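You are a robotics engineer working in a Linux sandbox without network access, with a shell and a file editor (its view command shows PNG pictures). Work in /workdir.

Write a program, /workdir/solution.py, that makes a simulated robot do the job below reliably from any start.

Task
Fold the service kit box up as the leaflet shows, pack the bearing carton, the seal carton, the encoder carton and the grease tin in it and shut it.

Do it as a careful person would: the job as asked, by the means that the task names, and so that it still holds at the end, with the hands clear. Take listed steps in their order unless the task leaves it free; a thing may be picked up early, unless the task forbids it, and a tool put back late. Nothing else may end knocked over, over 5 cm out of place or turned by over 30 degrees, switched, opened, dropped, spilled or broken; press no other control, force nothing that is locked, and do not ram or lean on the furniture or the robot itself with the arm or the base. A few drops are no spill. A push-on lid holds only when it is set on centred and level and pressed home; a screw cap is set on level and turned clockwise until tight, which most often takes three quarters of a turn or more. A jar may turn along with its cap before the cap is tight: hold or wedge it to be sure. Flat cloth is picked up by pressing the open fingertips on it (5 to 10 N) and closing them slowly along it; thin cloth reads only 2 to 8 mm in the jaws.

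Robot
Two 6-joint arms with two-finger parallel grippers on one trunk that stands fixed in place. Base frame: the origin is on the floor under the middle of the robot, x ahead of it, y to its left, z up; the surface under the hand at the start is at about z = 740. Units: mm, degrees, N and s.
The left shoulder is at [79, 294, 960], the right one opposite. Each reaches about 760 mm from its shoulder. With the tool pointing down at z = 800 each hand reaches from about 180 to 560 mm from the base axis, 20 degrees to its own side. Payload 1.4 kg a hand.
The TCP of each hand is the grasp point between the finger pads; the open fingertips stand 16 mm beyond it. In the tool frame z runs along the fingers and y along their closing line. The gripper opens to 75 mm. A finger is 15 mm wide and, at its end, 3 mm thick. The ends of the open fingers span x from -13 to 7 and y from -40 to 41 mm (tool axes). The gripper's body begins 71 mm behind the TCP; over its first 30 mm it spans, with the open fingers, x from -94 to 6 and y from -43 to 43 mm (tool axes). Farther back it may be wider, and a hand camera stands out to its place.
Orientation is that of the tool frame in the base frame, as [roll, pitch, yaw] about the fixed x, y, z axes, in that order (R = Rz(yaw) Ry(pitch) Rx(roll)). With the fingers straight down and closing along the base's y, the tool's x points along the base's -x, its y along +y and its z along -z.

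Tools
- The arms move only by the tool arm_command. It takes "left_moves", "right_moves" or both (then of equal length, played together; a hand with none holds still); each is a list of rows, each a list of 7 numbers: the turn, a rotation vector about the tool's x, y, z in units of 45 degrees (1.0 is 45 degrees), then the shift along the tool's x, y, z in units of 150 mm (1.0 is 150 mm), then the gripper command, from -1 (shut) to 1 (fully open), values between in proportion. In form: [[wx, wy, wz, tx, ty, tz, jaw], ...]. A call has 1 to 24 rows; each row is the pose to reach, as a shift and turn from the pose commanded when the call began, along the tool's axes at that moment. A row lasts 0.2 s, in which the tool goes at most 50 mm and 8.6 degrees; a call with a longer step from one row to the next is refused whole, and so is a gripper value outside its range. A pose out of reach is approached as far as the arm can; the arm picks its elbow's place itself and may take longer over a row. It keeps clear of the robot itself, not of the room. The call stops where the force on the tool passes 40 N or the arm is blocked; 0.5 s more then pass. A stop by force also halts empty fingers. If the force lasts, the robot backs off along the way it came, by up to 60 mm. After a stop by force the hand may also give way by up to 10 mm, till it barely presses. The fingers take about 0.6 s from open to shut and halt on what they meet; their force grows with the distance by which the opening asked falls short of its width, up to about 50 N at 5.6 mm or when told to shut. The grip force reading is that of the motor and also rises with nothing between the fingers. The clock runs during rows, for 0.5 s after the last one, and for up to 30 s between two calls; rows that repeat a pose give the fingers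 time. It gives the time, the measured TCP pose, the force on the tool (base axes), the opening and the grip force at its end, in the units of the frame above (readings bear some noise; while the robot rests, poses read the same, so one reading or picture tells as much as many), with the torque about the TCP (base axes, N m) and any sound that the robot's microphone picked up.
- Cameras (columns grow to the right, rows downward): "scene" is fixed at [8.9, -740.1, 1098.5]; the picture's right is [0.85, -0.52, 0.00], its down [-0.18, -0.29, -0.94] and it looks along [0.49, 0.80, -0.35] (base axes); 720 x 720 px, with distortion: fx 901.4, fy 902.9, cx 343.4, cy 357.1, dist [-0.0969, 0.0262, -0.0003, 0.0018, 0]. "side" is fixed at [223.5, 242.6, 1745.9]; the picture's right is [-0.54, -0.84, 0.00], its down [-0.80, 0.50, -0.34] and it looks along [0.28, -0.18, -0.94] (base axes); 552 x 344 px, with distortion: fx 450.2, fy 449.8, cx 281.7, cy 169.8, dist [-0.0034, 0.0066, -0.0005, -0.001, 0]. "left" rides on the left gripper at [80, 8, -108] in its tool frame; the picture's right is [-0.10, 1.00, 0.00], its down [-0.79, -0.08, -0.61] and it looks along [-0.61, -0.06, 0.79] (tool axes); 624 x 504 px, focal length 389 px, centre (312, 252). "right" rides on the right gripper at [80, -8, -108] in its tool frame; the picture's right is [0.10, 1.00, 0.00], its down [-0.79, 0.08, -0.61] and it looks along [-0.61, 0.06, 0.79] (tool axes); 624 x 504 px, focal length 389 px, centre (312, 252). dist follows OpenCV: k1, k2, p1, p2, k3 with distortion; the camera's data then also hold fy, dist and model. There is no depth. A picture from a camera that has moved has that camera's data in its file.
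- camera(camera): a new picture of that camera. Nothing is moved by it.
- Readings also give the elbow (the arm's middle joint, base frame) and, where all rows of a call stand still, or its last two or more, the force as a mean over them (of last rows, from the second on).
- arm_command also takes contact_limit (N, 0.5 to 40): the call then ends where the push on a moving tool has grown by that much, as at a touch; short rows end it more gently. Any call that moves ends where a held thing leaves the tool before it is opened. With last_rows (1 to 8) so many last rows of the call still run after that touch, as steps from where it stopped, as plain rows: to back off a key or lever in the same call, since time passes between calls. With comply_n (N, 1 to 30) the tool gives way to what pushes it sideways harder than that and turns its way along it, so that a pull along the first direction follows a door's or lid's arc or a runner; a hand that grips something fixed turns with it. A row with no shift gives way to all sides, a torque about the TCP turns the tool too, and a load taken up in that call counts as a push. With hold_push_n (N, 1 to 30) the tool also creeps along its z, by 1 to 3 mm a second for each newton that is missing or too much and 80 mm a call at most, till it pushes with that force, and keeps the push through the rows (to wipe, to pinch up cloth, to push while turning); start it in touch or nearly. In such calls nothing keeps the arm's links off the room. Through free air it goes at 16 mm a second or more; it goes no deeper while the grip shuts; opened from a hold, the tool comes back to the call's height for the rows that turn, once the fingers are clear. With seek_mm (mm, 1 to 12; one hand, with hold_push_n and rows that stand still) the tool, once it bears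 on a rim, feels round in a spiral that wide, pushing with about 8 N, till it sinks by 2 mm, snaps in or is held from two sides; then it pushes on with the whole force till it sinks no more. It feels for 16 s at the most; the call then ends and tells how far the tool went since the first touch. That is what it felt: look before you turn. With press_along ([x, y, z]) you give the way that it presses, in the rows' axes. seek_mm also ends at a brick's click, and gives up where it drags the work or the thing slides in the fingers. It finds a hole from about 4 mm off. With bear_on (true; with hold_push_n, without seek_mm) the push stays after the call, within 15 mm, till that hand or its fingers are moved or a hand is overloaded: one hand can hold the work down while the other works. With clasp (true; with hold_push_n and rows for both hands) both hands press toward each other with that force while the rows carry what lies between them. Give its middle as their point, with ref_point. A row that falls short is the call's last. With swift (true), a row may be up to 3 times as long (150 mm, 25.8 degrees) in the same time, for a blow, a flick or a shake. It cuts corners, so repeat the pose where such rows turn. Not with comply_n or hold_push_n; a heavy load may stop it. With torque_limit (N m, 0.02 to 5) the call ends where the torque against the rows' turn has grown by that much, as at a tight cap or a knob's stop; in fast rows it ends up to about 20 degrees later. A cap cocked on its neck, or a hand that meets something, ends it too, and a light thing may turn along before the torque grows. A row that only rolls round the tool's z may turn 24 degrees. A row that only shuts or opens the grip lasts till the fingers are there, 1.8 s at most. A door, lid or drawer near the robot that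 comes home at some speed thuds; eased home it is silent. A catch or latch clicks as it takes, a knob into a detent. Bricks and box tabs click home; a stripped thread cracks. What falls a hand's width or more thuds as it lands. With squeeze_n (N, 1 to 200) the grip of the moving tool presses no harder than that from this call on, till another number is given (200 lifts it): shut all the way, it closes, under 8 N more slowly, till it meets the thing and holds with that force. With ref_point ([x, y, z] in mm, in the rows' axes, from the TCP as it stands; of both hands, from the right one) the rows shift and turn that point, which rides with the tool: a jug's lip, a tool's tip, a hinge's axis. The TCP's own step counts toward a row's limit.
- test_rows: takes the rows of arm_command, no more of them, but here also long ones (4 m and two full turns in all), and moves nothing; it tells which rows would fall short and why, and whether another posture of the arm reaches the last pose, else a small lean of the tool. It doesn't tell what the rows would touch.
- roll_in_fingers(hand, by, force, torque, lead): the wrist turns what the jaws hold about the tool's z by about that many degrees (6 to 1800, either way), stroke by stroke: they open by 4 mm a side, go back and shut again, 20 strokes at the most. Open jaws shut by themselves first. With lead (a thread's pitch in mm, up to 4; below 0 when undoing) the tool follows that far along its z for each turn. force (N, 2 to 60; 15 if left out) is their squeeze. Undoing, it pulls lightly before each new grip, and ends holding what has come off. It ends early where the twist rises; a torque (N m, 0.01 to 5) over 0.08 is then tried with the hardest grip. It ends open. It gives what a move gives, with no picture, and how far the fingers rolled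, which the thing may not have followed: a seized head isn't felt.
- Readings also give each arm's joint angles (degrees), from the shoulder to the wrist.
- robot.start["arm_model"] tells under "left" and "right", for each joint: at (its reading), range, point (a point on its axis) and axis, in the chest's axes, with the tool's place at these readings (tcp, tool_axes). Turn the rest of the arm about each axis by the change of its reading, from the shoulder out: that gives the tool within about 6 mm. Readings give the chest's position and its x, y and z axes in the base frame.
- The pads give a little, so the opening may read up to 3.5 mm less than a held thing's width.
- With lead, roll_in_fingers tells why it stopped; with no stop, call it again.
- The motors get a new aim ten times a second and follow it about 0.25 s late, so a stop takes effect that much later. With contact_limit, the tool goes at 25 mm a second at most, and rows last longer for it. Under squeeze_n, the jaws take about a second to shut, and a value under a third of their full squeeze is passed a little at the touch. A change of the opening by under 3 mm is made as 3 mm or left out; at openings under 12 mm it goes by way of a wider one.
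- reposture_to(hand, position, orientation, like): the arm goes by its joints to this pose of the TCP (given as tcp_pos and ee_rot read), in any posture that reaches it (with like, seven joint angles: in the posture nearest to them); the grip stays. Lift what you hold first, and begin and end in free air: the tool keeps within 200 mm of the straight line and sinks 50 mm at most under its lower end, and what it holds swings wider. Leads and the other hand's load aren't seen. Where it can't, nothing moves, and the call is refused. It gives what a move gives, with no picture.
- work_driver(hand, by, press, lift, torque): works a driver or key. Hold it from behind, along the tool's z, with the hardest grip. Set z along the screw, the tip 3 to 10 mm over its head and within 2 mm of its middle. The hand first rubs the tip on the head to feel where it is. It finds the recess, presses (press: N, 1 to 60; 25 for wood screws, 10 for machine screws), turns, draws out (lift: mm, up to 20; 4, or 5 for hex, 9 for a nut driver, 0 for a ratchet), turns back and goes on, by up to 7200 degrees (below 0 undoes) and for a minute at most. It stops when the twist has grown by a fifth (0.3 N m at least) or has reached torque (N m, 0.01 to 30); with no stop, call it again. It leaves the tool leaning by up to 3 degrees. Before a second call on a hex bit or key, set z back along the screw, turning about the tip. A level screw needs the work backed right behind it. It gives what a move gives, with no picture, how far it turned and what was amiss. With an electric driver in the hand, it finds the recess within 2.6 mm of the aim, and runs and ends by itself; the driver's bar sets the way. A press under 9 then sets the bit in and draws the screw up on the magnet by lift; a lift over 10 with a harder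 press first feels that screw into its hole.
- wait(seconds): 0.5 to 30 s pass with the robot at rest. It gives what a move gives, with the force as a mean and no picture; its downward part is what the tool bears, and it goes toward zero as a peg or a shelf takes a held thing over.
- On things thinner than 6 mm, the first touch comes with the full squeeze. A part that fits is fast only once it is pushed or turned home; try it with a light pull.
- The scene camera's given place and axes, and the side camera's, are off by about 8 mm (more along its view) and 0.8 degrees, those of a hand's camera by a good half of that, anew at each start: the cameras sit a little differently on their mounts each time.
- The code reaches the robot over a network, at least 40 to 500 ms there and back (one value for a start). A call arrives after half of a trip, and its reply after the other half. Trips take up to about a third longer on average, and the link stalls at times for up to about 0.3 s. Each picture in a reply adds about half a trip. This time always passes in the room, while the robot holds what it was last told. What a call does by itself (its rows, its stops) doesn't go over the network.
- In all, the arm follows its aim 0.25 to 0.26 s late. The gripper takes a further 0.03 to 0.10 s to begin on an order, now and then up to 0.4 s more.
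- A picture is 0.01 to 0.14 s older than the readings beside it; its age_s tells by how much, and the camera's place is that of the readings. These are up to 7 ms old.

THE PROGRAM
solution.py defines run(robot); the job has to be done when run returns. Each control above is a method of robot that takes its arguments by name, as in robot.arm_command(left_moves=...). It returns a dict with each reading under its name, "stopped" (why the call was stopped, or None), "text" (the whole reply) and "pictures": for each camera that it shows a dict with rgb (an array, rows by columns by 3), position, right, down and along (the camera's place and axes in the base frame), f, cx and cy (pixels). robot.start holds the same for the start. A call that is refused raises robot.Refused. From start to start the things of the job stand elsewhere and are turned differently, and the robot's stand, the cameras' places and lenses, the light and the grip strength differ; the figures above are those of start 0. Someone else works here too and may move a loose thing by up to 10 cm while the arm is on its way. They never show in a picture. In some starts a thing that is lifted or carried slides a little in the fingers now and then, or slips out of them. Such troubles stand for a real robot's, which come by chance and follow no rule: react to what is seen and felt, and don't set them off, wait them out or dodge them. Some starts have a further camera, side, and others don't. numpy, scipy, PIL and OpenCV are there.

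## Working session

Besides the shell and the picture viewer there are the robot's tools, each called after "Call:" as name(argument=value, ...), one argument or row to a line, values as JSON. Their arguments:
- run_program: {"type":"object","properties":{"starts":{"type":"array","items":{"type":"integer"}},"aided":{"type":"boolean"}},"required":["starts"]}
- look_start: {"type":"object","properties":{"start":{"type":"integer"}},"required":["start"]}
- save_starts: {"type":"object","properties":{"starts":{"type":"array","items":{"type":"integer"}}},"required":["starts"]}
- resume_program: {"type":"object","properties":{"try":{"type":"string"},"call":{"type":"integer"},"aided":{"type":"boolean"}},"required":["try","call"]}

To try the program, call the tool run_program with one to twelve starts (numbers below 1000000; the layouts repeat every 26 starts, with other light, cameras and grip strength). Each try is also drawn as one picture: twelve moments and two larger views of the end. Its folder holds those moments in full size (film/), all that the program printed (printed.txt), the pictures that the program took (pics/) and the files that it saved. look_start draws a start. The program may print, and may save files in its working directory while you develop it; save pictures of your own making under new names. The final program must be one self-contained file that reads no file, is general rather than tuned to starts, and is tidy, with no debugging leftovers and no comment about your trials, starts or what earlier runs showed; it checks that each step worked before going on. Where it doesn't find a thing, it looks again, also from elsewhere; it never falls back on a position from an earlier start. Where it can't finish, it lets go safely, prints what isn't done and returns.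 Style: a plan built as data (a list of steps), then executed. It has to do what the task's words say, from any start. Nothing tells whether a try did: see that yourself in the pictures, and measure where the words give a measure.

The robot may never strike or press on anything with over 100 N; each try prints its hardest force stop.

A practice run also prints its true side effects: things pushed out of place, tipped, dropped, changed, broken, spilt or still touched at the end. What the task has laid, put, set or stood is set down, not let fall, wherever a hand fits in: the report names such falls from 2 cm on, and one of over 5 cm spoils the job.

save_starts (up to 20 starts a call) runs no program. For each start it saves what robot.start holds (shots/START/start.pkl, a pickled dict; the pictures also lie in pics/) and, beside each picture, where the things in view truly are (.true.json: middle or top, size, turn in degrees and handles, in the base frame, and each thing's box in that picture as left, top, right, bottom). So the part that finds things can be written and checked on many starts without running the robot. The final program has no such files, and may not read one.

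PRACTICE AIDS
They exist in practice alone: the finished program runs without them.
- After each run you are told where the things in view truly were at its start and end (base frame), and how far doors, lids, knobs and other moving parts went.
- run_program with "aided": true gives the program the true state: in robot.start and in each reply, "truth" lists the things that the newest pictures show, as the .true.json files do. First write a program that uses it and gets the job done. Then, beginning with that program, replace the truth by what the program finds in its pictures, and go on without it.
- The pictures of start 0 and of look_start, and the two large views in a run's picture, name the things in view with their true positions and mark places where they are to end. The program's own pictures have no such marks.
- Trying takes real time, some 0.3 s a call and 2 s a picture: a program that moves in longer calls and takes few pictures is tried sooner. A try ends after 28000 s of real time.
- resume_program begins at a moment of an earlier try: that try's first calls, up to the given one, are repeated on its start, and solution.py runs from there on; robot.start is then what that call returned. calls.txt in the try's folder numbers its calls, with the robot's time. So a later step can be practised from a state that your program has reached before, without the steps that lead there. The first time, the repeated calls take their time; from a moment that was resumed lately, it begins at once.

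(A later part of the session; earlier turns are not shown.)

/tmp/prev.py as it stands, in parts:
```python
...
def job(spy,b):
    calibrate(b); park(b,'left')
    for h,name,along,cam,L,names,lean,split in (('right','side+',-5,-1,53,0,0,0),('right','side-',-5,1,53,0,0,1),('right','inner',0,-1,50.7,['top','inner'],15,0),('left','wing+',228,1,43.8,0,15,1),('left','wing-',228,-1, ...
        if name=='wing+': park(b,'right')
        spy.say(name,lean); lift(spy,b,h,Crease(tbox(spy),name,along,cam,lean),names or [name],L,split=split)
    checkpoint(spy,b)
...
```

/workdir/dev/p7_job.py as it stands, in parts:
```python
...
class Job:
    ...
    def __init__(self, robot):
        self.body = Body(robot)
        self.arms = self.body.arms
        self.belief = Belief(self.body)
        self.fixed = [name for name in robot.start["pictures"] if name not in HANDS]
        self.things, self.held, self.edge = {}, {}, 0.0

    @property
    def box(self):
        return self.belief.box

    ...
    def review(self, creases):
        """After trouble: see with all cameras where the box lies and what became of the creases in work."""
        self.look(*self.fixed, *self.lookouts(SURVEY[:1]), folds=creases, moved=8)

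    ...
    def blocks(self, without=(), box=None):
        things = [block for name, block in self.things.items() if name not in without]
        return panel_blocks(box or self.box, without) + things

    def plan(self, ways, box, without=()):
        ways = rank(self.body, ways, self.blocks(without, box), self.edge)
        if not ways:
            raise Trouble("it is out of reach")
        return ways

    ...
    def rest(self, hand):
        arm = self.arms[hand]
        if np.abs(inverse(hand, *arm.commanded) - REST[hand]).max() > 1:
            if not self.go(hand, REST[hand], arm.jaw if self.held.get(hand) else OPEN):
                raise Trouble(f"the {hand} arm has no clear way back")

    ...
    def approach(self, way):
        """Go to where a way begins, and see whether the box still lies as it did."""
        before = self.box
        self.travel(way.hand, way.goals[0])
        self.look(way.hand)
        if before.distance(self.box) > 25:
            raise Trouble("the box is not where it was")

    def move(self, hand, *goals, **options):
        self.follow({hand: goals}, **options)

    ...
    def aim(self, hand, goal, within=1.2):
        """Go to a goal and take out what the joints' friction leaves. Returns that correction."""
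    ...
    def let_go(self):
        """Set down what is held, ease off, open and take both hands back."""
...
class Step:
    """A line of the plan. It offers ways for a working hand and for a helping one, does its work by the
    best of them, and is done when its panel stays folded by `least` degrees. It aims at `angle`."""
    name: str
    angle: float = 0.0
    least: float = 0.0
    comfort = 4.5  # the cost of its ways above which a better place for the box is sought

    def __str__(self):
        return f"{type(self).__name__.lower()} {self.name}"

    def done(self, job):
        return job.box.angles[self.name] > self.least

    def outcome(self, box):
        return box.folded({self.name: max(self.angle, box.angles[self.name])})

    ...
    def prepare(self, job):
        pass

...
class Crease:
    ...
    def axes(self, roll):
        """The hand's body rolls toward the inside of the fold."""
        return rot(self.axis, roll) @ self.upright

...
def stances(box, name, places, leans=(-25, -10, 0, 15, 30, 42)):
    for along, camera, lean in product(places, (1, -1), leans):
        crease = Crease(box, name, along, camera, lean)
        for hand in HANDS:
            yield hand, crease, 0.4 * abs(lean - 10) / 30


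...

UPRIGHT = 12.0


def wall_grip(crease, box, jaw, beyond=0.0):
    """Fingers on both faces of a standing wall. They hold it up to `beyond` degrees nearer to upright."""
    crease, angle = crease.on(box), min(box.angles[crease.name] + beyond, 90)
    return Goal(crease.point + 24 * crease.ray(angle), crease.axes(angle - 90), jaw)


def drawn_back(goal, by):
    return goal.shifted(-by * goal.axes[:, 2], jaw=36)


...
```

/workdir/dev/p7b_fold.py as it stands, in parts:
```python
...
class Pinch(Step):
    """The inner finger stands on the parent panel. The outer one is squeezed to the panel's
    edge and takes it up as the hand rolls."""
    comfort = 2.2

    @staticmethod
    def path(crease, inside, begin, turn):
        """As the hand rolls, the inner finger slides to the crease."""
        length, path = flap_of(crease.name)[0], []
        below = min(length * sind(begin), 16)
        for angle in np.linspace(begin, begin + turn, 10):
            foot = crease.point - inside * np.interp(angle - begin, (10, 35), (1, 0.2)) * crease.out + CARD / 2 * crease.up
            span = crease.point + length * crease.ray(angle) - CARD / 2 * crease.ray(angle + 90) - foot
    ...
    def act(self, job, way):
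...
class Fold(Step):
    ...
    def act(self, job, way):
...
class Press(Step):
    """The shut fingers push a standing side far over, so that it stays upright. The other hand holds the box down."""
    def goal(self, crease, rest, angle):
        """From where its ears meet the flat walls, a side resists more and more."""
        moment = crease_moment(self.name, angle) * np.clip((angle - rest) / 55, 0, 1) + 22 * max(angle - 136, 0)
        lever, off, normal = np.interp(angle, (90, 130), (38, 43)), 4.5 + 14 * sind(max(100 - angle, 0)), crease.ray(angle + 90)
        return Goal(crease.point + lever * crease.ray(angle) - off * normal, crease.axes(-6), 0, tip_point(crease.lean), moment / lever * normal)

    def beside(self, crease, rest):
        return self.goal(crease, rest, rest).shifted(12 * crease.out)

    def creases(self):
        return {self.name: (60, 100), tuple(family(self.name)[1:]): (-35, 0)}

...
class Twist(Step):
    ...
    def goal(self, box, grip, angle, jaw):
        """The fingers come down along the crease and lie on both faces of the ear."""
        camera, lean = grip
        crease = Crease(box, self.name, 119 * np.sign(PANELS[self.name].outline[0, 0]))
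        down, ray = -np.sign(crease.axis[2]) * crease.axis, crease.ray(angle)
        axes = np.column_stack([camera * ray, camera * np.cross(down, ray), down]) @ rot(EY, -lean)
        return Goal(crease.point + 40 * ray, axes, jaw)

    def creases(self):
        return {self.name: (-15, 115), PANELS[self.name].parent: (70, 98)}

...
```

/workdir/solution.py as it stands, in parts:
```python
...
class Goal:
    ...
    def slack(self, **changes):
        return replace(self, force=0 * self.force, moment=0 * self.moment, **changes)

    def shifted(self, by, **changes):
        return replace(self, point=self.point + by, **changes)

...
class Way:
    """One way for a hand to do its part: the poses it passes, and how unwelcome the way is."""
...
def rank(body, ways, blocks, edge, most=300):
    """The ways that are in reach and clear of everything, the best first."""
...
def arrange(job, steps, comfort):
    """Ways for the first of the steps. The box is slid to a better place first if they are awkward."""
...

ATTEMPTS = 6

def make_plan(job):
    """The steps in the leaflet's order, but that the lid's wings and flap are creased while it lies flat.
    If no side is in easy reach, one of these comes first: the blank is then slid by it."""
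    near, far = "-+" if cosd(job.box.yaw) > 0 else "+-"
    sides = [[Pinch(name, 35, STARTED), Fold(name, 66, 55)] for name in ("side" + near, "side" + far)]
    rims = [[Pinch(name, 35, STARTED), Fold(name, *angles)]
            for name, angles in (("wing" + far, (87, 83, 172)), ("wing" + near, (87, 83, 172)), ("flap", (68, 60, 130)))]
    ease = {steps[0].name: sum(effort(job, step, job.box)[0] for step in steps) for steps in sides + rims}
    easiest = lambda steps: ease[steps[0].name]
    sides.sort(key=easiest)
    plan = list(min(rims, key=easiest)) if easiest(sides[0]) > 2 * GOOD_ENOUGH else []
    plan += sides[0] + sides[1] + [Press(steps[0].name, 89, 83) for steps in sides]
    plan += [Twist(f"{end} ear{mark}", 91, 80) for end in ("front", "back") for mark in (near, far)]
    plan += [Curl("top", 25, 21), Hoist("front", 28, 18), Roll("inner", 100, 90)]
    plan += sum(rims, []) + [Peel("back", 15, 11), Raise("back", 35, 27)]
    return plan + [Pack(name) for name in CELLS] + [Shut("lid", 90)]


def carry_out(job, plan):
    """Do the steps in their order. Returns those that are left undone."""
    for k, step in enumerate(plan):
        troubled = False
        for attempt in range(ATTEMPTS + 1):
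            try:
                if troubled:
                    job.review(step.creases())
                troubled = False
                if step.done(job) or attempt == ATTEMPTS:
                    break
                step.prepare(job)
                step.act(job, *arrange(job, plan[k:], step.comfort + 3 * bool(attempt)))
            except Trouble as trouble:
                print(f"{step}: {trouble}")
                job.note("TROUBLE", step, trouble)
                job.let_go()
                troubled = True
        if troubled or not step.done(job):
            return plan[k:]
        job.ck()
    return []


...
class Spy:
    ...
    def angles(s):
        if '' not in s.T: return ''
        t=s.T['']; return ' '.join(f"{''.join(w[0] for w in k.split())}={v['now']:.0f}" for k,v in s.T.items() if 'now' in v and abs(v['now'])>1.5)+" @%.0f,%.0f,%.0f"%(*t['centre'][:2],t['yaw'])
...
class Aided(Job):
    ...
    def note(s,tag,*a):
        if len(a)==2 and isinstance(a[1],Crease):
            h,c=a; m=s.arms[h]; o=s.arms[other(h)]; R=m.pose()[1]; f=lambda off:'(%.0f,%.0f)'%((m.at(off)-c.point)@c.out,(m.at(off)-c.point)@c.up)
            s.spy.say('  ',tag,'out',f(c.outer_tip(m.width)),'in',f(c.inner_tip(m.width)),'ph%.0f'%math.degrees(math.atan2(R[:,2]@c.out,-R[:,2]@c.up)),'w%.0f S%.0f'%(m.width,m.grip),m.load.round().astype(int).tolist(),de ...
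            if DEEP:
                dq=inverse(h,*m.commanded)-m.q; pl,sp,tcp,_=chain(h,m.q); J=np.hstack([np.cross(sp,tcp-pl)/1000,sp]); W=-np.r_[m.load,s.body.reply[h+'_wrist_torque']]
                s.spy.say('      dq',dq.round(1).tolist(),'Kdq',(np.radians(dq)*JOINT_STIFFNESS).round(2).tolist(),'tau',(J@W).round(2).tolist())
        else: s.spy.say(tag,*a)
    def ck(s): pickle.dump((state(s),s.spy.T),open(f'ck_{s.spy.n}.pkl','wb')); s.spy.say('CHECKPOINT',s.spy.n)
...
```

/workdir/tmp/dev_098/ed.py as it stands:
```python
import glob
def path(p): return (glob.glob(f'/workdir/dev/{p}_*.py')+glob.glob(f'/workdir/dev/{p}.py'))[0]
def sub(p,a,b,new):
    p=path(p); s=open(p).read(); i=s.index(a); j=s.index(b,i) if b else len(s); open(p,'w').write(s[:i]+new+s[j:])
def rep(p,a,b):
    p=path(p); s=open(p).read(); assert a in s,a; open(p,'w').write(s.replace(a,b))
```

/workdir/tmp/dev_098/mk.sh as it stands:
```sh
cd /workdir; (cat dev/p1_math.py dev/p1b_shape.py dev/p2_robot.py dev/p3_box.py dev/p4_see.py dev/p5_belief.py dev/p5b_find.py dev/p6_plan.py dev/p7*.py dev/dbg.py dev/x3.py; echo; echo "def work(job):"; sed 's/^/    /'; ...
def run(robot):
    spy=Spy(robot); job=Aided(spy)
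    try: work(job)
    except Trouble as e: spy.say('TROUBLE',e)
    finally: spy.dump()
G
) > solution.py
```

```bash
cd /workdir/dev; python3 - <<'EOF'
from ed import *
rep('p7b','    comfort = 2.2\n','    comfort = 3.5\n')
sub('p7','def drawn_back(goal, by):','XXXX' if 0 else '','''def drawn_back(goal, by, jaw=36):
    return goal.shifted(-by * goal.axes[:, 2], jaw=jaw)


def hold_ways(box, places):
    ways = []
    for name in places:
        for hand, crease, cost in stances(box, name, places[name]):
            grip = wall_grip(crease, box, ASTRIDE, UPRIGHT)
            ways.append(Way(hand, [drawn_back(grip, 60, ASTRIDE), grip], cost, crease))
    return ways


def hold(job, way):
    """Take the box by a wall. Returns the hand's goal."""
    job.approach(way)
    grip = wall_grip(way.detail, job.box, ASTRIDE, UPRIGHT)
    grip = grip.shifted(job.aim(way.hand, drawn_back(grip, 40, ASTRIDE)))
    job.move(way.hand, grip, step=20)
    job.move(way.hand, replace(grip, jaw=0), hold=3, squeeze_n=35)
    return replace(grip, jaw=0)


def release(job, hand, grip):
    job.move(hand, grip.slack(), *(drawn_back(grip.slack(), by, ASTRIDE) for by in (0, 0, 60)))
''')
rep('p7','UPRIGHT = 12.0\n','UPRIGHT, ASTRIDE = 12.0, 44.0\n')
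rep('p7','''    least: float = 0.0
    comfort''','''    least: float = 0.0
    tries = 0
    comfort''')
rep('p7','''        ways = rank(self.body, ways, self.blocks(without, box), self.edge)
''','''        """The feasible ways, the best first. After several failures chance has a say, so that another one is tried."""
        ways = [replace(w, cost=w.cost + self.whim * self.chance.random()) for w in ways]
        ways = rank(self.body, ways, self.blocks(without, box), self.edge)
''')
rep('p7','''self.things, self.held, self.edge = {}, {}, 0.0
''','''self.things, self.held, self.edge = {}, {}, 0.0
        self.whim, self.chance = 0.0, np.random.default_rng(0)
''')
rep('p7b','''    def beside(self, crease, rest):''','''    def done(self, job):
        """Each try gains less than the one before, and the rolled wall can pull the rest."""
        return job.box.angles[self.name] > self.least - 2 * self.tries

    def beside(self, crease, rest):''')
sub('p7f','def carry_out','','''def carry_out(job, plan):
    """Do the steps in their order. Returns those that are left undone."""
    for k, step in enumerate(plan):
        troubled = False
        for step.tries in range(ATTEMPTS + 1):
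            try:
                if troubled:
                    job.review(step.creases())
                troubled, job.whim = False, 0.7 * max(step.tries - 2, 0)
                if step.done(job) or step.tries == ATTEMPTS:
                    break
                step.prepare(job)
                step.act(job, *arrange(job, plan[k:], step.comfort + 3 * bool(step.tries)))
            except Trouble as trouble:
                print(f"{step}: {trouble}")
                job.note("TROUBLE", step, trouble)
                job.let_go()
                troubled = True
        if troubled or not step.done(job):
            return plan[k:]
        job.ck()
    return []
''')
rep('p7f','ATTEMPTS = 6','ATTEMPTS = 8')
rep('p7f','Press(steps[0].name, 89, 83)','Press(steps[0].name, 89, 85)')
EOF
tail -30 p7_job.py | head -5; head -5 p7b_fold.py; cd ..; bash dev/mk.sh < tmp/body.txt; python3 -c "import solution"; grep -n "^STARTED\|def flap_of" solution.py
```

```text
    """Fingers on both faces of a standing wall. They hold it up to `beyond` degrees nearer to upright."""
    crease, angle = crease.on(box), min(box.angles[crease.name] + beyond, 90)
    return Goal(crease.point + 24 * crease.ray(angle), crease.axes(angle - 90), jaw)




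# ------------------------------------------------- the sides, wings and flap

STARTED = 30.0
1607:STARTED = 30.0
1610:def flap_of(name):
```

Call:
run_program(
  starts=[1,3,6,17,22],
  aided=true,
)

```text
start 1: the program ran to its end; ended at 933 s after 515 calls; force stops 2, the hardest at 40 N; side effects: none; picture: runs/110_start1/film.png
truly, at the start (base frame, mm): service kit box middle [367.0, -51.0, 741.0], turned 17.0 degrees; bearing carton middle [413.0, -451.0, 748.0], turned -45.0 degrees; service kit box inside top [367.0, -49.0, 743.0], turned 17.0 degrees; seal carton middle [423.0, -371.0, 748.0], turned 164.0 degrees; encoder carton middle [377.0, 376.0, 749.0], turned -57.0 degrees; grease tin middle [490.0, 183.0, 749.0], turned 72.0 degrees; service kit box left front ear middle [286.0, -188.0, 741.0], turned to -0.0 degrees (shut 90.0, open 0.0); service kit box left side middle [254.0, -85.0, 741.0], turned to 0.0 degrees (shut 90.0, open 0.0); service kit box front wall middle [399.0, -154.0, 741.0], turned to -0.0 degrees (shut 90.0, open 0.0); service kit box wall top middle [408.0, -183.0, 741.0], turned to -0.0 degrees (shut 90.0, open 0.0); service kit box inner wall middle [416.0, -211.0, 741.0], turned to -0.0 degrees (shut 90.0, open 0.0); service kit box lid flap middle [277.0, 245.0, 741.0], turned to 0.0 degrees (shut 90.0, open 0.0); service kit box left back ear middle [223.0, 18.0, 741.0], turned to 0.0 degrees (shut 90.0, open 0.0); service kit box back wall middle [336.0, 53.0, 741.0], turned to -0.0 degrees (shut 90.0, open 0.0); service kit box right front ear middle [512.0, -119.0, 741.0], turned to -0.0 degrees (shut 90.0, open 0.0); service kit box right side middle [480.0, -16.0, 741.0], turned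 to 0.0 degrees (shut 90.0, open 0.0)
truly, at the end (base frame, mm): service kit box middle [402.0, -35.0, 741.0], turned 1.0 degrees; bearing carton middle [413.0, -451.0, 748.0], turned -45.0 degrees; service kit box inside top [402.0, -33.0, 743.0], turned 1.0 degrees; seal carton middle [423.0, -371.0, 748.0], turned 164.0 degrees; encoder carton middle [377.0, 377.0, 749.0], turned -56.0 degrees; grease tin middle [554.0, 175.0, 749.0], turned 51.0 degrees; service kit box inner wall middle [403.0, -122.0, 796.0], turned to 61.1 degrees (shut 90.0, open 0.0); service kit box wall top middle [403.0, -148.0, 786.0], turned to 53.4 degrees (shut 90.0, open 0.0); service kit box front wall middle [403.0, -133.0, 762.0], turned to 51.3 degrees (shut 90.0, open 0.0); service kit box left front ear middle [338.0, -115.0, 770.0], turned to 86.9 degrees (shut 90.0, open 0.0); service kit box right front ear middle [467.0, -114.0, 770.0], turned to 86.9 degrees (shut 90.0, open 0.0); service kit box left back ear middle [337.0, 46.0, 770.0], turned to 84.2 degrees (shut 90.0, open 0.0); service kit box lid middle [400.0, 177.0, 742.0], turned to -0.1 degrees (shut 90.0, open 0.0); service kit box right back ear middle [465.0, 46.0, 770.0], turned to 87.3 degrees (shut 90.0, open 0.0); service kit box left side middle [308.0, -35.0, 768.0], turned to 86.1 degrees (shut 90.0, open 0.0); service kit box back wall middle [401.0, 74.0, 742.0], turned to 0.1 degrees (shut 90.0, open 0.0)
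truly, parts that move: service kit box left front ear turns from 90 (shut) to 0 (open) degrees: -0 at the start, -42.8 to 157 on the way, 86.9 at the end; service kit box left side turns from 90 (shut) to 0 (open) degrees: 0 at the start, 0 to 152 on the way, 86.1 at the end; service kit box front wall turns from 90 (shut) to 0 (open) degrees: -0 at the start, -0.1 to 90.2 on the way, 51.3 at the end; service kit box wall top turns from 90 (shut) to 0 (open) degrees: -0 at the start, -0.8 to 93.3 on the way, 53.4 at the end; service kit box inner wall turns from 90 (shut) to 0 (open) degrees: -0 at the start, -0.1 to 105.6 on the way, 61.1 at the end; service kit box lid flap turns from 90 (shut) to 0 (open) degrees: 0 at the start, 0 to 0.1 on the way, 0.1 at the end; service kit box left back ear turns from 90 (shut) to 0 (open) degrees: 0 at the start, -47.3 to 156 on the way, 84.2 at the end; service kit box back wall turns from 90 (shut) to 0 (open) degrees: -0 at the start, -2.7 to 0.5 on the way, 0.1 at the end

start 3: the program ran to its end; ended at 780 s after 392 calls; force stops 0; side effects: none; picture: runs/110_start3/film.png
truly, at the start (base frame, mm): service kit box middle [396.0, -126.0, 741.0], turned -21.0 degrees; bearing carton middle [249.0, -349.0, 748.0], turned 89.0 degrees; service kit box inside top [397.0, -125.0, 743.0], turned -21.0 degrees; seal carton middle [406.0, -490.0, 748.0], turned 38.0 degrees; encoder carton middle [607.0, 362.0, 749.0], turned 141.0 degrees; grease tin middle [323.0, 404.0, 749.0], turned -61.0 degrees; service kit box front wall middle [357.0, -227.0, 741.0], turned to -0.0 degrees (shut 90.0, open 0.0); service kit box wall top middle [346.0, -255.0, 741.0], turned to -0.0 degrees (shut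 90.0, open 0.0); service kit box inner wall middle [335.0, -282.0, 741.0], turned to -0.0 degrees (shut 90.0, open 0.0); service kit box right front ear middle [467.0, -270.0, 741.0], turned to -0.0 degrees (shut 90.0, open 0.0); service kit box left front ear middle [247.0, -183.0, 741.0], turned to -0.0 degrees (shut 90.0, open 0.0); service kit box left back ear middle [325.0, 17.0, 741.0], turned to 0.0 degrees (shut 90.0, open 0.0); service kit box right side middle [506.0, -169.0, 741.0], turned to 0.0 degrees (shut 90.0, open 0.0); service kit box left side middle [286.0, -83.0, 741.0], turned to 0.0 degrees (shut 90.0, open 0.0); service kit box left lid wing middle [374.0, 113.0, 741.0], turned to 0.0 degrees (shut 90.0, open 0.0); service kit box back wall middle [436.0, -26.0, 741.0], turned to -0.0 degrees (shut 90.0, open 0.0)
truly, at the end (base frame, mm): service kit box middle [377.0, 2.0, 741.0], turned -1.0 degrees; bearing carton middle [249.0, -349.0, 748.0], turned 89.0 degrees; service kit box inside top [377.0, 4.0, 743.0], turned -1.0 degrees; seal carton middle [406.0, -490.0, 748.0], turned 38.0 degrees; encoder carton middle [607.0, 362.0, 749.0], turned 141.0 degrees; grease tin middle [323.0, 404.0, 749.0], turned -61.0 degrees; service kit box inner wall middle [375.0, -85.0, 796.0], turned to 56.6 degrees (shut 90.0, open 0.0); service kit box wall top middle [375.0, -111.0, 786.0], turned to 56.4 degrees (shut 90.0, open 0.0); service kit box front wall middle [375.0, -96.0, 762.0], turned to 51.6 degrees (shut 90.0, open 0.0); service kit box right front ear middle [441.0, -79.0, 771.0], turned to 85.7 degrees (shut 90.0, open 0.0); service kit box right back ear middle [443.0, 81.0, 771.0], turned to 88.2 degrees (shut 90.0, open 0.0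); service kit box left back ear middle [315.0, 83.0, 768.0], turned to 88.0 degrees (shut 90.0, open 0.0); service kit box back wall middle [378.0, 111.0, 742.0], turned to 0.1 degrees (shut 90.0, open 0.0); service kit box lid middle [380.0, 214.0, 742.0], turned to -0.1 degrees (shut 90.0, open 0.0); service kit box right lid wing middle [488.0, 215.0, 742.0], turned to 0.1 degrees (shut 90.0, open 0.0); service kit box right side middle [471.0, 1.0, 768.0], turned to 84.3 degrees (shut 90.0, open 0.0)
truly, parts that move: service kit box front wall turns from 90 (shut) to 0 (open) degrees: -0 at the start, -1.3 to 90.3 on the way, 51.6 at the end; service kit box wall top turns from 90 (shut) to 0 (open) degrees: -0 at the start, -0.2 to 97.8 on the way, 56.4 at the end; service kit box inner wall turns from 90 (shut) to 0 (open) degrees: -0 at the start, -0.1 to 98.7 on the way, 56.6 at the end; service kit box right front ear turns from 90 (shut) to 0 (open) degrees: -0 at the start, -14.7 to 157.2 on the way, 85.7 at the end; service kit box left front ear turns from 90 (shut) to 0 (open) degrees: -0 at the start, -68.6 to 155.4 on the way, 88.3 at the end; service kit box left back ear turns from 90 (shut) to 0 (open) degrees: 0 at the start, -68.5 to 155.2 on the way, 88 at the end; service kit box right side turns from 90 (shut) to 0 (open) degrees: 0 at the start, 0 to 143.5 on the way, 84.3 at the end; service kit box left side turns from 90 (shut) to 0 (open) degrees: 0 at the start, 0 to 159.1 on the way, 89.2 at the end

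start 6: the program ran to its end; ended at 863 s after 440 calls; force stops 0; side effects: none; picture: runs/110_start6/film.png
truly, at the start (base frame, mm): service kit box middle [410.0, -35.0, 741.0], turned -154.0 degrees; bearing carton middle [491.0, -432.0, 748.0], turned -66.0 degrees; service kit box inside top [411.0, -36.0, 743.0], turned -154.0 degrees; seal carton middle [299.0, -423.0, 748.0], turned 83.0 degrees; encoder carton middle [438.0, 250.0, 749.0], turned -35.0 degrees; grease tin middle [317.0, 313.0, 749.0], turned -168.0 degrees; service kit box inner wall middle [338.0, 117.0, 741.0], turned to -0.0 degrees (shut 90.0, open 0.0); service kit box wall top middle [351.0, 90.0, 741.0], turned to -0.0 degrees (shut 90.0, open 0.0); service kit box front wall middle [364.0, 63.0, 741.0], turned to -0.0 degrees (shut 90.0, open 0.0); service kit box right front ear middle [258.0, 11.0, 741.0], turned to -0.0 degrees (shut 90.0, open 0.0); service kit box left front ear middle [470.0, 113.0, 741.0], turned to -0.0 degrees (shut 90.0, open 0.0); service kit box right back ear middle [351.0, -183.0, 741.0], turned to 0.0 degrees (shut 90.0, open 0.0); service kit box right side middle [304.0, -86.0, 741.0], turned to 0.0 degrees (shut 90.0, open 0.0); service kit box right lid wing middle [406.0, -275.0, 741.0], turned to 0.0 degrees (shut 90.0, open 0.0); service kit box left side middle [517.0, 17.0, 741.0], turned to 0.0 degrees (shut 90.0, open 0.0); service kit box back wall middle [457.0, -132.0, 741.0], turned to -0.0 degrees (shut 90.0, open 0.0)
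truly, at the end (base frame, mm): service kit box middle [394.0, 39.0, 741.0], turned 179.0 degrees; bearing carton middle [491.0, -432.0, 748.0], turned -66.0 degrees; service kit box inside top [394.0, 38.0, 743.0], turned 179.0 degrees; seal carton middle [299.0, -423.0, 748.0], turned 83.0 degrees; encoder carton middle [438.0, 250.0, 749.0], turned -35.0 degrees; grease tin middle [317.0, 313.0, 749.0], turned -168.0 degrees; service kit box inner wall middle [396.0, 127.0, 797.0], turned to 59.3 degrees (shut 90.0, open 0.0); service kit box wall top middle [396.0, 153.0, 787.0], turned to 53.4 degrees (shut 90.0, open 0.0); service kit box front wall middle [396.0, 137.0, 762.0], turned to 51.8 degrees (shut 90.0, open 0.0); service kit box left front ear middle [460.0, 118.0, 771.0], turned to 86.1 degrees (shut 90.0, open 0.0); service kit box right front ear middle [330.0, 121.0, 771.0], turned to 85.2 degrees (shut 90.0, open 0.0); service kit box left back ear middle [457.0, -41.0, 771.0], turned to 88.8 degrees (shut 90.0, open 0.0); service kit box lid middle [390.0, -172.0, 742.0], turned to -0.2 degrees (shut 90.0, open 0.0); service kit box right back ear middle [327.0, -39.0, 771.0], turned to 88.0 degrees (shut 90.0, open 0.0); service kit box back wall middle [392.0, -69.0, 742.0], turned to 0.1 degrees (shut 90.0, open 0.0); service kit box left side middle [488.0, 38.0, 768.0], turned to 84.3 degrees (shut 90.0, open 0.0)
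truly, parts that move: service kit box inner wall turns from 90 (shut) to 0 (open) degrees: -0 at the start, -0 to 105.3 on the way, 59.3 at the end; service kit box wall top turns from 90 (shut) to 0 (open) degrees: -0 at the start, -0.4 to 94.1 on the way, 53.4 at the end; service kit box front wall turns from 90 (shut) to 0 (open) degrees: -0 at the start, -0.9 to 90.8 on the way, 51.8 at the end; service kit box right front ear turns from 90 (shut) to 0 (open) degrees: -0 at the start, -22.9 to 156.3 on the way, 85.2 at the end; service kit box left front ear turns from 90 (shut) to 0 (open) degrees: -0 at the start, -20.2 to 156.8 on the way, 86.1 at the end; service kit box right back ear turns from 90 (shut) to 0 (open) degrees: 0 at the start, -22.8 to 155.9 on the way, 88 at the end; service kit box right side turns from 90 (shut) to 0 (open) degrees: 0 at the start, 0 to 145.1 on the way, 84 at the end; service kit box right lid wing turns from 90 (shut) to 0 (open) degrees: 0 at the start, 0 to 0.2 on the way, 0.1 at the end

start 17: the program ran to its end; ended at 885 s after 446 calls; force stops 1, the hardest at 40 N; side effects: none; picture: runs/110_start17/film.png
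truly, at the start (base frame, mm): service kit box middle [391.0, -77.0, 741.0], turned 0.0 degrees; bearing carton middle [302.0, -438.0, 748.0], turned 109.0 degrees; service kit box inside top [391.0, -75.0, 743.0], turned 0.0 degrees; seal carton middle [438.0, -441.0, 748.0], turned -105.0 degrees; encoder carton middle [551.0, 367.0, 749.0], turned 67.0 degrees; grease tin middle [265.0, 311.0, 749.0], turned 45.0 degrees; service kit box left back ear middle [273.0, 31.0, 741.0], turned to 0.0 degrees (shut 90.0, open 0.0); service kit box left lid wing middle [284.0, 138.0, 741.0], turned to 0.0 degrees (shut 90.0, open 0.0); service kit box back wall middle [391.0, 31.0, 741.0], turned to -0.0 degrees (shut 90.0, open 0.0); service kit box left side middle [272.0, -76.0, 741.0], turned to 0.0 degrees (shut 90.0, open 0.0); service kit box lid middle [391.0, 134.0, 741.0], turned to 0.0 degrees (shut 90.0, open 0.0); service kit box left front ear middle [272.0, -184.0, 741.0], turned to -0.0 degrees (shut 90.0, open 0.0); service kit box front wall middle [390.0, -185.0, 741.0], turned to -0.0 degrees (shut 90.0, open 0.0); service kit box wall top middle [390.0, -215.0, 741.0], turned to -0.0 degrees (shut 90.0, open 0.0); service kit box inner wall middle [390.0, -244.0, 741.0], turned to -0.0 degrees (shut 90.0, open 0.0); service kit box lid flap middle [391.0, 233.0, 741.0], turned to 0.0 degrees (shut 90.0, open 0.0)
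truly, at the end (base frame, mm): service kit box middle [338.0, -81.0, 741.0], turned -1.0 degrees; bearing carton middle [302.0, -438.0, 748.0], turned 109.0 degrees; service kit box inside top [338.0, -79.0, 743.0], turned -1.0 degrees; seal carton middle [438.0, -441.0, 748.0], turned -105.0 degrees; encoder carton middle [551.0, 367.0, 749.0], turned 67.0 degrees; grease tin middle [265.0, 311.0, 749.0], turned 45.0 degrees; service kit box inner wall middle [338.0, -170.0, 801.0], turned to 46.7 degrees (shut 90.0, open 0.0); service kit box wall top middle [337.0, -194.0, 786.0], turned to 56.0 degrees (shut 90.0, open 0.0); service kit box right front ear middle [402.0, -161.0, 771.0], turned to 88.2 degrees (shut 90.0, open 0.0); service kit box right side middle [432.0, -82.0, 768.0], turned to 84.7 degrees (shut 90.0, open 0.0); service kit box front wall middle [337.0, -179.0, 762.0], turned to 51.5 degrees (shut 90.0, open 0.0); service kit box right lid wing middle [448.0, 133.0, 742.0], turned to 0.1 degrees (shut 90.0, open 0.0); service kit box lid middle [340.0, 130.0, 742.0], turned to -0.1 degrees (shut 90.0, open 0.0); service kit box right back ear middle [404.0, -3.0, 771.0], turned to 88.9 degrees (shut 90.0, open 0.0); service kit box lid flap middle [341.0, 229.0, 742.0], turned to 0.0 degrees (shut 90.0, open 0.0); service kit box left side middle [246.0, -80.0, 768.0], turned to 87.0 degrees (shut 90.0, open 0.0)
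truly, parts that move: service kit box left back ear turns from 90 (shut) to 0 (open) degrees: 0 at the start, -44.3 to 156.6 on the way, 88.7 at the end; service kit box left lid wing turns from 90 (shut) to 0 (open) degrees: 0 at the start, 0 to 0.2 on the way, 0.1 at the end; service kit box back wall turns from 90 (shut) to 0 (open) degrees: -0 at the start, -2.2 to 0.2 on the way, 0.1 at the end; service kit box left side turns from 90 (shut) to 0 (open) degrees: 0 at the start, 0 to 150.9 on the way, 87 at the end; service kit box lid turns from 90 (shut) to 0 (open) degrees: 0 at the start, -0.2 to 1.7 on the way, -0.1 at the end; service kit box left front ear turns from 90 (shut) to 0 (open) degrees: -0 at the start, -44.3 to 156 on the way, 87.7 at the end; service kit box front wall turns from 90 (shut) to 0 (open) degrees: -0 at the start, -0.2 to 90.5 on the way, 51.5 at the end; service kit box wall top turns from 90 (shut) to 0 (open) degrees: -0 at the start, -0.2 to 97.9 on the way, 56 at the end
pinch side+: stopped in row 3 (right hand): the force on the tool passed its limit at 40 N (the readings are from after the stop); the commanded pose is now the measured one

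start 22: the program ran to its end; ended at 857 s after 421 calls; force stops 0; side effects: none; picture: runs/110_start22/film.png
truly, at the start (base frame, mm): service kit box middle [358.0, -40.0, 741.0], turned 14.0 degrees; bearing carton middle [476.0, -356.0, 748.0], turned -117.0 degrees; service kit box inside top [358.0, -38.0, 743.0], turned 14.0 degrees; seal carton middle [366.0, -389.0, 748.0], turned -89.0 degrees; encoder carton middle [249.0, 346.0, 749.0], turned 137.0 degrees; grease tin middle [395.0, 337.0, 749.0], turned 50.0 degrees; service kit box back wall middle [333.0, 65.0, 741.0], turned to -0.0 degrees (shut 90.0, open 0.0); service kit box wall top middle [390.0, -174.0, 741.0], turned to -0.0 degrees (shut 90.0, open 0.0); service kit box inner wall middle [397.0, -203.0, 741.0], turned to -0.0 degrees (shut 90.0, open 0.0); service kit box front wall middle [383.0, -145.0, 741.0], turned to -0.0 degrees (shut 90.0, open 0.0); service kit box lid middle [309.0, 166.0, 741.0], turned to 0.0 degrees (shut 90.0, open 0.0); service kit box left front ear middle [269.0, -172.0, 741.0], turned to -0.0 degrees (shut 90.0, open 0.0); service kit box right back ear middle [448.0, 92.0, 741.0], turned to 0.0 degrees (shut 90.0, open 0.0); service kit box left back ear middle [218.0, 37.0, 741.0], turned to 0.0 degrees (shut 90.0, open 0.0); service kit box right lid wing middle [412.0, 194.0, 741.0], turned to 0.0 degrees (shut 90.0, open 0.0); service kit box left lid wing middle [204.0, 144.0, 741.0], turned to 0.0 degrees (shut 90.0, open 0.0)
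truly, at the end (base frame, mm): service kit box middle [383.0, -35.0, 741.0], turned -14.0 degrees; bearing carton middle [476.0, -356.0, 748.0], turned -117.0 degrees; service kit box inside top [384.0, -33.0, 743.0], turned -14.0 degrees; seal carton middle [366.0, -389.0, 748.0], turned -89.0 degrees; encoder carton middle [249.0, 346.0, 749.0], turned 137.0 degrees; grease tin middle [395.0, 337.0, 749.0], turned 50.0 degrees; service kit box wall top middle [364.0, -111.0, 795.0], turned to 83.8 degrees (shut 90.0, open 0.0); service kit box left front ear middle [303.0, -95.0, 769.0], turned to 89.6 degrees (shut 90.0, open 0.0); service kit box inner wall middle [365.0, -107.0, 769.0], turned to 95.4 degrees (shut 90.0, open 0.0); service kit box front wall middle [363.0, -114.0, 768.0], turned to 89.5 degrees (shut 90.0, open 0.0); service kit box left back ear middle [343.0, 57.0, 769.0], turned to 88.1 degrees (shut 90.0, open 0.0); service kit box right back ear middle [464.0, 26.0, 769.0], turned to 88.2 degrees (shut 90.0, open 0.0); service kit box back wall middle [411.0, 70.0, 742.0], turned to 0.0 degrees (shut 90.0, open 0.0); service kit box left side middle [294.0, -12.0, 768.0], turned to 88.9 degrees (shut 90.0, open 0.0); service kit box right front ear middle [424.0, -126.0, 769.0], turned to 89.6 degrees (shut 90.0, open 0.0); service kit box right side middle [472.0, -58.0, 768.0], turned to 89.0 degrees (shut 90.0, open 0.0)
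truly, parts that move: service kit box back wall turns from 90 (shut) to 0 (open) degrees: -0 at the start, -2.5 to 0.6 on the way, 0 at the end; service kit box wall top turns from 90 (shut) to 0 (open) degrees: -0 at the start, -0.4 to 86.4 on the way, 83.8 at the end; service kit box inner wall turns from 90 (shut) to 0 (open) degrees: -0 at the start, -0 to 113.6 on the way, 95.4 at the end; service kit box front wall turns from 90 (shut) to 0 (open) degrees: -0 at the start, -0.2 to 90.5 on the way, 89.5 at the end; service kit box lid turns from 90 (shut) to 0 (open) degrees: 0 at the start, -0.2 to 1.9 on the way, -0.1 at the end; service kit box left front ear turns from 90 (shut) to 0 (open) degrees: -0 at the start, -30 to 156.5 on the way, 89.6 at the end; service kit box right back ear turns from 90 (shut) to 0 (open) degrees: 0 at the start, -12.2 to 155.4 on the way, 88.2 at the end; service kit box left back ear turns from 90 (shut) to 0 (open) degrees: 0 at the start, -29.9 to 155.7 on the way, 88.1 at the end
```

```bash
cd /workdir; for s in 1 3 6 17 22; do echo "--- $s"; bash dev/br.sh 110_start$s | cut -c1-230; done
```

```text
--- 1
16 pinch side-  (R,(-55,1,-10),40,2.3) -> 14 @363,-52,17  t=64
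30 pinch side-  (R,(-55,1,-10),40,2.4) -> 23 @364,-53,17  t=82
44 pinch side-  (R,(-55,1,-10),40,2.4) -> 30 @367,-52,17  t=100
59 pinch side-  (R,(-55,1,0),40,2.3) -> 42 @373,-51,18  t=120
74 fold side-  (L,(28,1,15),0.6) -> 71 {93 awkward pinch side+ 20.0 to [ 330. -120.] 0.0} @335,-116,2  t=172
105 pinch side+  (R,(-55,1,-10),40,3.5) -> 13 @336,-115,2  t=198
121 pinch side+  (R,(-55,1,-10),40,3.6) -> 22 @334,-114,2  t=216
135 pinch side+  (R,(-55,1,-10),40,3.5) -> 30 @330,-112,1  t=234
149 fold side+  (R,(-28,1,0),0.9) -> {160 ! stopped in row 4 (right hand): the force on the tool passed its limit at 40 N (the readin} 30 @311,-108,-1  t=250
164 fold side+  (R,(-28,1,0),0.8) -> {176 ! stopped in row 2 (right hand): the force on the tool passed its limit at 40 N (the readin} 31 @288,-103,-1  t=272
180 fold side+  (R,(-28,1,-10),0.9) -> {192 ! stopped in row 4 (right hand): the held thing left the tool; the commanded pose is now th} 60 {200 awkward press side- 20.0 to [380. -80.] 15.0} @376,-82,15  t=342
214 press side-  (R,(0,1,-25),1.1),(L,(45.0),40,0.9) -> 79/0/0 @362,-89,15  t=371
234 press side-  (R,(0,1,-25),1.2),(L,(45.0),40,0.9) -> 85/0/0 @362,-89,15  t=406
255 press side+  (L,(55,-1,30),2.7),(R,(-0.0),-40,0.5) -> 80/0/0 @364,-88,15  t=449
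279 press side+  (L,(55,-1,30),2.6),(R,(-0.0),-40,0.5) -> 85/0/0 @365,-89,15  t=487
300 twist front ear-  (R,(-1,0),0,2.3),(L,45,(160.0),0.2) -> 89/85 @367,-90,15  t=529
317 twist front ear+  (R,(1,15),25,2.3),(L,45,(160.0),0.5) -> 89/84 {334 awkward twist back ear- 20.0 to [330. 0.] -15.0} @326,1,-14 fe-=89(+5) t=618
349 twist back ear-  (L,(-1,0),25,2.8),(R,45,(-160.0),0.2) -> 84/86 @327,3,-14 fe-=89(+5) t=650
366 twist back ear+  (L,(1,15),25,2.3),(R,45,(-160.0),0.4) -> 88(-3)/85 {383 awkward curl top 5.6 to [355. 0.] 0.0} @349,1,0 fe-=89(+5) t=742
398 curl top  (R,(15,1,8),2.6),(L,-15,20,1.4) -> 0/8(+3) @350,1,0 in=5(-5) t=769
416 curl top  (R,(15,1,8),2.6),(L,-15,20,1.3) -> 0/20(+7) {432 HELPED top} {432 HELPED inner} @350,0,0 to=20(+7) in=9(-9) t=793
433 hoist front  (R,(15,1,8),2.3),(L,-15,20,1.3) -> 19/37 {451 awkward roll inner 20.0 to [405. -40.] 0.0} @401,-41,1  t=865
465 roll inner  (R,(-40,1,20),4.9),(L,15,20,1.3) -> {493 ! stopped in row 5 (right hand): the held thing left the tool; the commanded pose is now th} 51/53(-12)/61(+16) {515 HELPED top} {515 HELPED inner} {515 LEFT ['roll inner']}
--- 3
16 pinch side-  (R,(28,-1,15),52,1.0) -> 21 @398,-128,-21  t=65
30 pinch side-  (R,(28,-1,15),52,1.1) -> 38 @400,-130,-21  t=85
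45 fold side-  (R,(0,-1,15),0.3) -> 66 @401,-132,-21  t=107
62 pinch side+  (R,(-55,1,0),52,3.3) -> 13(-3) @402,-131,-21  t=128
77 pinch side+  (R,(-55,1,0),52,3.2) -> 28 @398,-128,-22  t=148
92 pinch side+  (R,(-55,1,0),52,3.0) -> 70 @397,-127,-22  t=167
106 press side-  (L,(28,1,42),1.4),(R,(45.0),-40,0.6) -> 80/0/0 @398,-128,-22  t=197
126 press side-  (L,(55,1,30),1.7),(R,(45.0),-40,0.7) -> 88/0/0 @399,-127,-22  t=230
146 press side+  (R,(28,1,42),2.3),(L,(-45.0),110,0.5) -> 80/0/0 @398,-128,-22  t=268
167 press side+  (R,(28,1,42),2.3),(L,(-45.0),110,0.5) -> 83/0/0 {187 awkward twist front ear- 20.0 to [ 380. -160.] 0.0} @383,-159,-1  t=338
200 twist front ear-  (R,(-1,0),25,2.7),(L,45,(160.0),0.2) -> 88/87 @384,-157,-1  t=374
217 twist front ear+  (R,(1,15),0,1.9),(L,-45,(160.0),0.4) -> 88/83 {234 awkward twist back ear- 20.0 to [355. 0.] -30.0} @355,-1,-30  t=459
247 twist back ear-  (L,(-1,0),25,2.4),(R,45,(-160.0),0.2) -> 88/88 @360,-0,-30  t=494
263 twist back ear+  (L,(1,30),25,3.3),(R,45,(-160.0),0.7) -> 88(-3)/84 {280 awkward curl top 7.1 to [380. 0.] 0.0} @382,0,-1  t=594
293 curl top  (R,(15,1,8),2.3),(L,-15,20,1.8) -> 0/11 {309 HELPED front ear+} @382,1,-1 s-=83(+6) fe+=80(+11) t=620
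310 curl top  (R,(0,1,-8),2.2),(L,-15,20,1.0) -> 0/19 @380,1,-1 in=5(-5) t=648
327 hoist front  (R,(15,1,8),3.1),(L,-15,20,0.9) -> 24/42(+9) {343 HELPED top} {343 HELPED inner} @383,-0,-1 to=42(+9) in=7(-7) t=680
344 roll inner  (R,(-40,1,20),4.8),(L,15,20,1.4) -> 52/56(-3)/57(+4) {392 LEFT ['roll inner']} @382,2,-1 fe+=86(-6) fr=52 to=56(-3) in=57(+4) t=779
--- 6
16 pinch side+  (L,(-55,1,0),40,1.5) -> 12 @399,-37,205  t=68
32 pinch side+  (L,(-55,1,0),40,1.5) -> 22 @401,-37,205  t=88
46 pinch side+  (L,(-55,1,0),40,1.5) -> 33 @405,-36,204  t=110
61 fold side+  (L,(-55,1,15),0.4) -> 67 {78 awkward pinch side- 20.0 to [355. 0.] 210.0} @360,1,209  t=162
91 pinch side-  (L,(-55,-1,0),40,2.2) -> 15 @359,2,209  t=189
107 pinch side-  (L,(-55,-1,0),40,2.2) -> 25 @357,-1,209  t=209
121 pinch side-  (L,(-55,-1,0),40,2.1) -> 36 @353,-5,210  t=230
135 fold side-  (L,(-55,-1,0),0.6) -> 68 @351,-7,211  t=254
153 press side+  (R,(55,1,-25),2.0),(L,(-45.0),-40,0.3) -> 80/0/0 @349,-7,211  t=283
173 press side+  (R,(28,-1,42),1.6),(L,(-0.0),-40,0.7) -> 82/0/0 @351,-8,211  t=319
194 press side-  (L,(0,-1,30),2.6),(R,(45.0),110,0.2) -> 80/0/0 @351,-7,211  t=357
214 press side-  (L,(-55,-1,42),2.6),(R,(45.0),40,0.2) -> 84/0/0 {235 awkward twist front ear+ 20.0 to [380. 0.] 180.0} @380,-4,181  t=428
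247 twist front ear+  (L,(-1,0),25,3.2),(R,-45,(160.0),0.2) -> 87(+5)/81 @382,-6,180 fe+=87(+5) t=466
264 twist front ear-  (L,(1,15),0,2.2),(R,45,(160.0),0.2) -> 89/84 @381,-5,181 fe+=87(+5) t=509
281 twist back ear+  (R,(-1,0),25,2.9),(L,-45,(-160.0),0.2) -> 88(-3)/81 @382,-6,180 fe+=87(+6) t=549
297 twist back ear-  (R,(1,15),0,2.1),(L,45,(-160.0),0.2) -> 89/84 @382,-6,181 fe+=87(+6) t=591
314 curl top  (L,(-15,-1,8),2.9),(R,15,20,1.7) -> 0/10(-5) {330 HELPED front ear-} @381,-6,181 fe-=78(+13) fe+=87(+5) to=10(-5) t=654
331 curl top  (L,(0,-1,8),2.2),(R,15,20,1.7) -> 0/24 {347 awkward hoist front 7.0 to [380. -40.] 165.0} @383,-37,166 fe+=87(+5) t=722
359 hoist front  (L,(15,-1,32),3.5),(R,-15,45,1.4) -> 25(-4)/43(+8) {377 HELPED top} {378 awkward roll inner 20.0 to [380. 40.] 180.0} @383,37,179 fe+=87(+5) be+=88(-5) t=792
391 roll inner  (L,(40,-1,20),3.9),(R,-15,45,2.1) -> {415 ! stopped in row 1 (left hand): the held thing left the tool; the commanded pose is now the} {417 ! stopped in row 1 (left hand): the held thing left the tool; the commande
--- 17
16 pinch side-  (R,(28,-1,15),40,1.4) -> 13 @377,-72,0  t=68
31 pinch side-  (R,(28,-1,15),40,1.7) -> 21 @375,-72,-0  t=89
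46 pinch side-  (R,(28,-1,15),40,1.8) -> 30 @374,-73,-0  t=107
60 fold side-  (R,(-55,-1,15),0.7) -> {72 ! stopped in row 1 (right hand): the held thing left the tool; the commanded pose is now the} 67 {78 awkward pinch side+ 20.0 to [ 330. -120.] -15.0} @337,-120,-14  t=158
92 pinch side+  (R,(-55,1,0),52,2.6) -> {101 ! stopped in row 3 (right hand): the force on the tool passed its limit at 40 N (the readin} {101 TROUBLE pinch side+ stopped in row 3 (right hand): the force on the tool passed its lim
113 pinch side+  (R,(-55,1,0),52,2.7) -> 12 @341,-119,-14  t=211
128 pinch side+  (R,(-55,1,0),52,2.8) -> 29 @337,-116,-14  t=232
143 pinch side+  (R,(-55,1,0),52,2.9) -> 71 @336,-115,-14  t=252
157 press side-  (R,(55,-1,42),3.0),(L,(45.0),110,1.1) -> 81/0/0 @335,-115,-14  t=286
178 press side-  (L,(55,1,42),2.3),(R,(0.0),-40,0.6) -> 86/0/0 @336,-114,-14  t=320
198 press side+  (R,(28,1,42),2.1),(L,(-45.0),110,0.6) -> 80/0/0 @336,-117,-14  t=356
218 press side+  (R,(28,1,42),2.0),(L,(-45.0),110,0.6) -> 84/0/0 {238 awkward twist front ear- 20.0 to [ 355. -160.] 0.0} @355,-159,-0  t=421
252 twist front ear-  (R,(-1,0),25,2.5),(L,45,(160.0),0.2) -> 88(-3)/86 @358,-156,-1  t=464
270 twist front ear+  (R,(1,15),0,2.2),(L,-45,(160.0),0.3) -> 89(+3)/84 {285 awkward twist back ear- 20.0 to [330. -40.] -15.0} @331,-40,-15  t=549
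297 twist back ear-  (L,(-1,0),25,3.2),(R,0,(-160.0),0.2) -> 89/86 @333,-37,-15  t=582
313 twist back ear+  (L,(1,15),0,2.3),(R,0,(-160.0),0.2) -> 89(-3)/85 @333,-37,-15  t=624
330 curl top  (R,(15,1,8),3.3),(L,-15,20,1.3) -> 0/6 {347 HELPED front ear+} @332,-37,-15 s-=82(+5) fe+=84(+8) t=688
348 curl top  (R,(-15,1,-8),2.7),(L,-15,20,1.5) -> 0/24 @330,-36,-14  t=713
365 hoist front  (R,(0,1,-8),4.3),(L,-15,20,1.0) -> 27/43(+7) {382 HELPED top} {383 awkward roll inner 20.0 to [330. -80.] 0.0} @330,-77,-0  t=816
397 roll inner  (R,(-40,1,-8),3.2),(L,-15,20,1.2) -> 52/56(-4)/47(+6) {446 LEFT ['roll inner']} @329,-76,-0 s-=87(-6) fr=52 to=56(-4) in=47(+6) t=884
--- 22
16 pinch side-  (R,(-55,-1,42),40,3.1) -> 14 @352,-41,14  t=64
30 pinch side-  (R,(-55,-1,42),40,2.9) -> 20 @352,-41,14  t=85
45 pinch side-  (R,(-55,-1,42),40,2.8) -> 28 @353,-42,15  t=104
59 pinch side-  (R,(-55,1,-10),40,3.0) -> 38 @354,-41,15  t=128
74 fold side-  (R,(-28,-1,42),1.1) -> 65 {92 awkward pinch side+ 4.3 to [ 355. -120.] -30.0} @359,-115,-29  t=189
104 pinch side+  (R,(-55,1,0),52,1.9) -> 19 @360,-112,-29  t=210
119 pinch side+  (R,(-55,1,0),52,1.9) -> 40(-3) @358,-111,-29  t=229
133 fold side+  (R,(-55,1,0),0.6) -> 71 @357,-109,-29  t=251
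151 press side-  (L,(28,1,42),1.6),(R,(45.0),-40,0.6) -> 80/0/0 @357,-109,-29  t=279
171 press side-  (L,(28,1,42),1.5),(R,(45.0),-40,0.7) -> 85/0/0 @357,-109,-29  t=313
191 press side+  (R,(28,1,42),2.3),(L,(-45.0),110,0.3) -> 80/0/0 @355,-111,-29  t=348
211 press side+  (R,(28,1,42),2.3),(L,(-45.0),110,0.4) -> 83/0/0 {231 awkward twist front ear- 20.0 to [380. -40.] 15.0} @384,-41,15  t=419
244 twist front ear-  (R,(-1,0),0,2.4),(L,45,(160.0),0.1) -> 89/84 @386,-40,14  t=454
261 twist front ear+  (R,(1,15),25,3.0),(L,-45,(160.0),0.4) -> 89/83 {278 awkward twist back ear- 20.0 to [355. -40.] -30.0} @354,-41,-30  t=544
292 twist back ear-  (L,(-1,0),0,2.2),(R,45,(-160.0),0.3) -> 88/84 {309 awkward twist back ear+ 6.5 to [330. -40.] -15.0} @332,-40,-15  t=621
322 twist back ear+  (L,(1,15),0,2.3),(R,45,(-160.0),0.5) -> 88(-3)/84 @332,-39,-15  t=653
338 curl top  (R,(15,1,8),3.3),(L,-15,20,1.2) -> 0/24 @331,-38,-15  t=684
353 hoist front  (R,(15,1,-8),4.7),(L,-15,20,1.0) -> 27/41(+8) {369 HELPED top} {370 awkward roll inner 20.0 to [380. -40.] -15.0} @380,-39,-15  t=781
383 roll inner  (R,(-40,1,-8),3.3),(L,-15,45,3.4) -> {421 LEFT []} @376,-36,-15 in=95(+5) t=856
```

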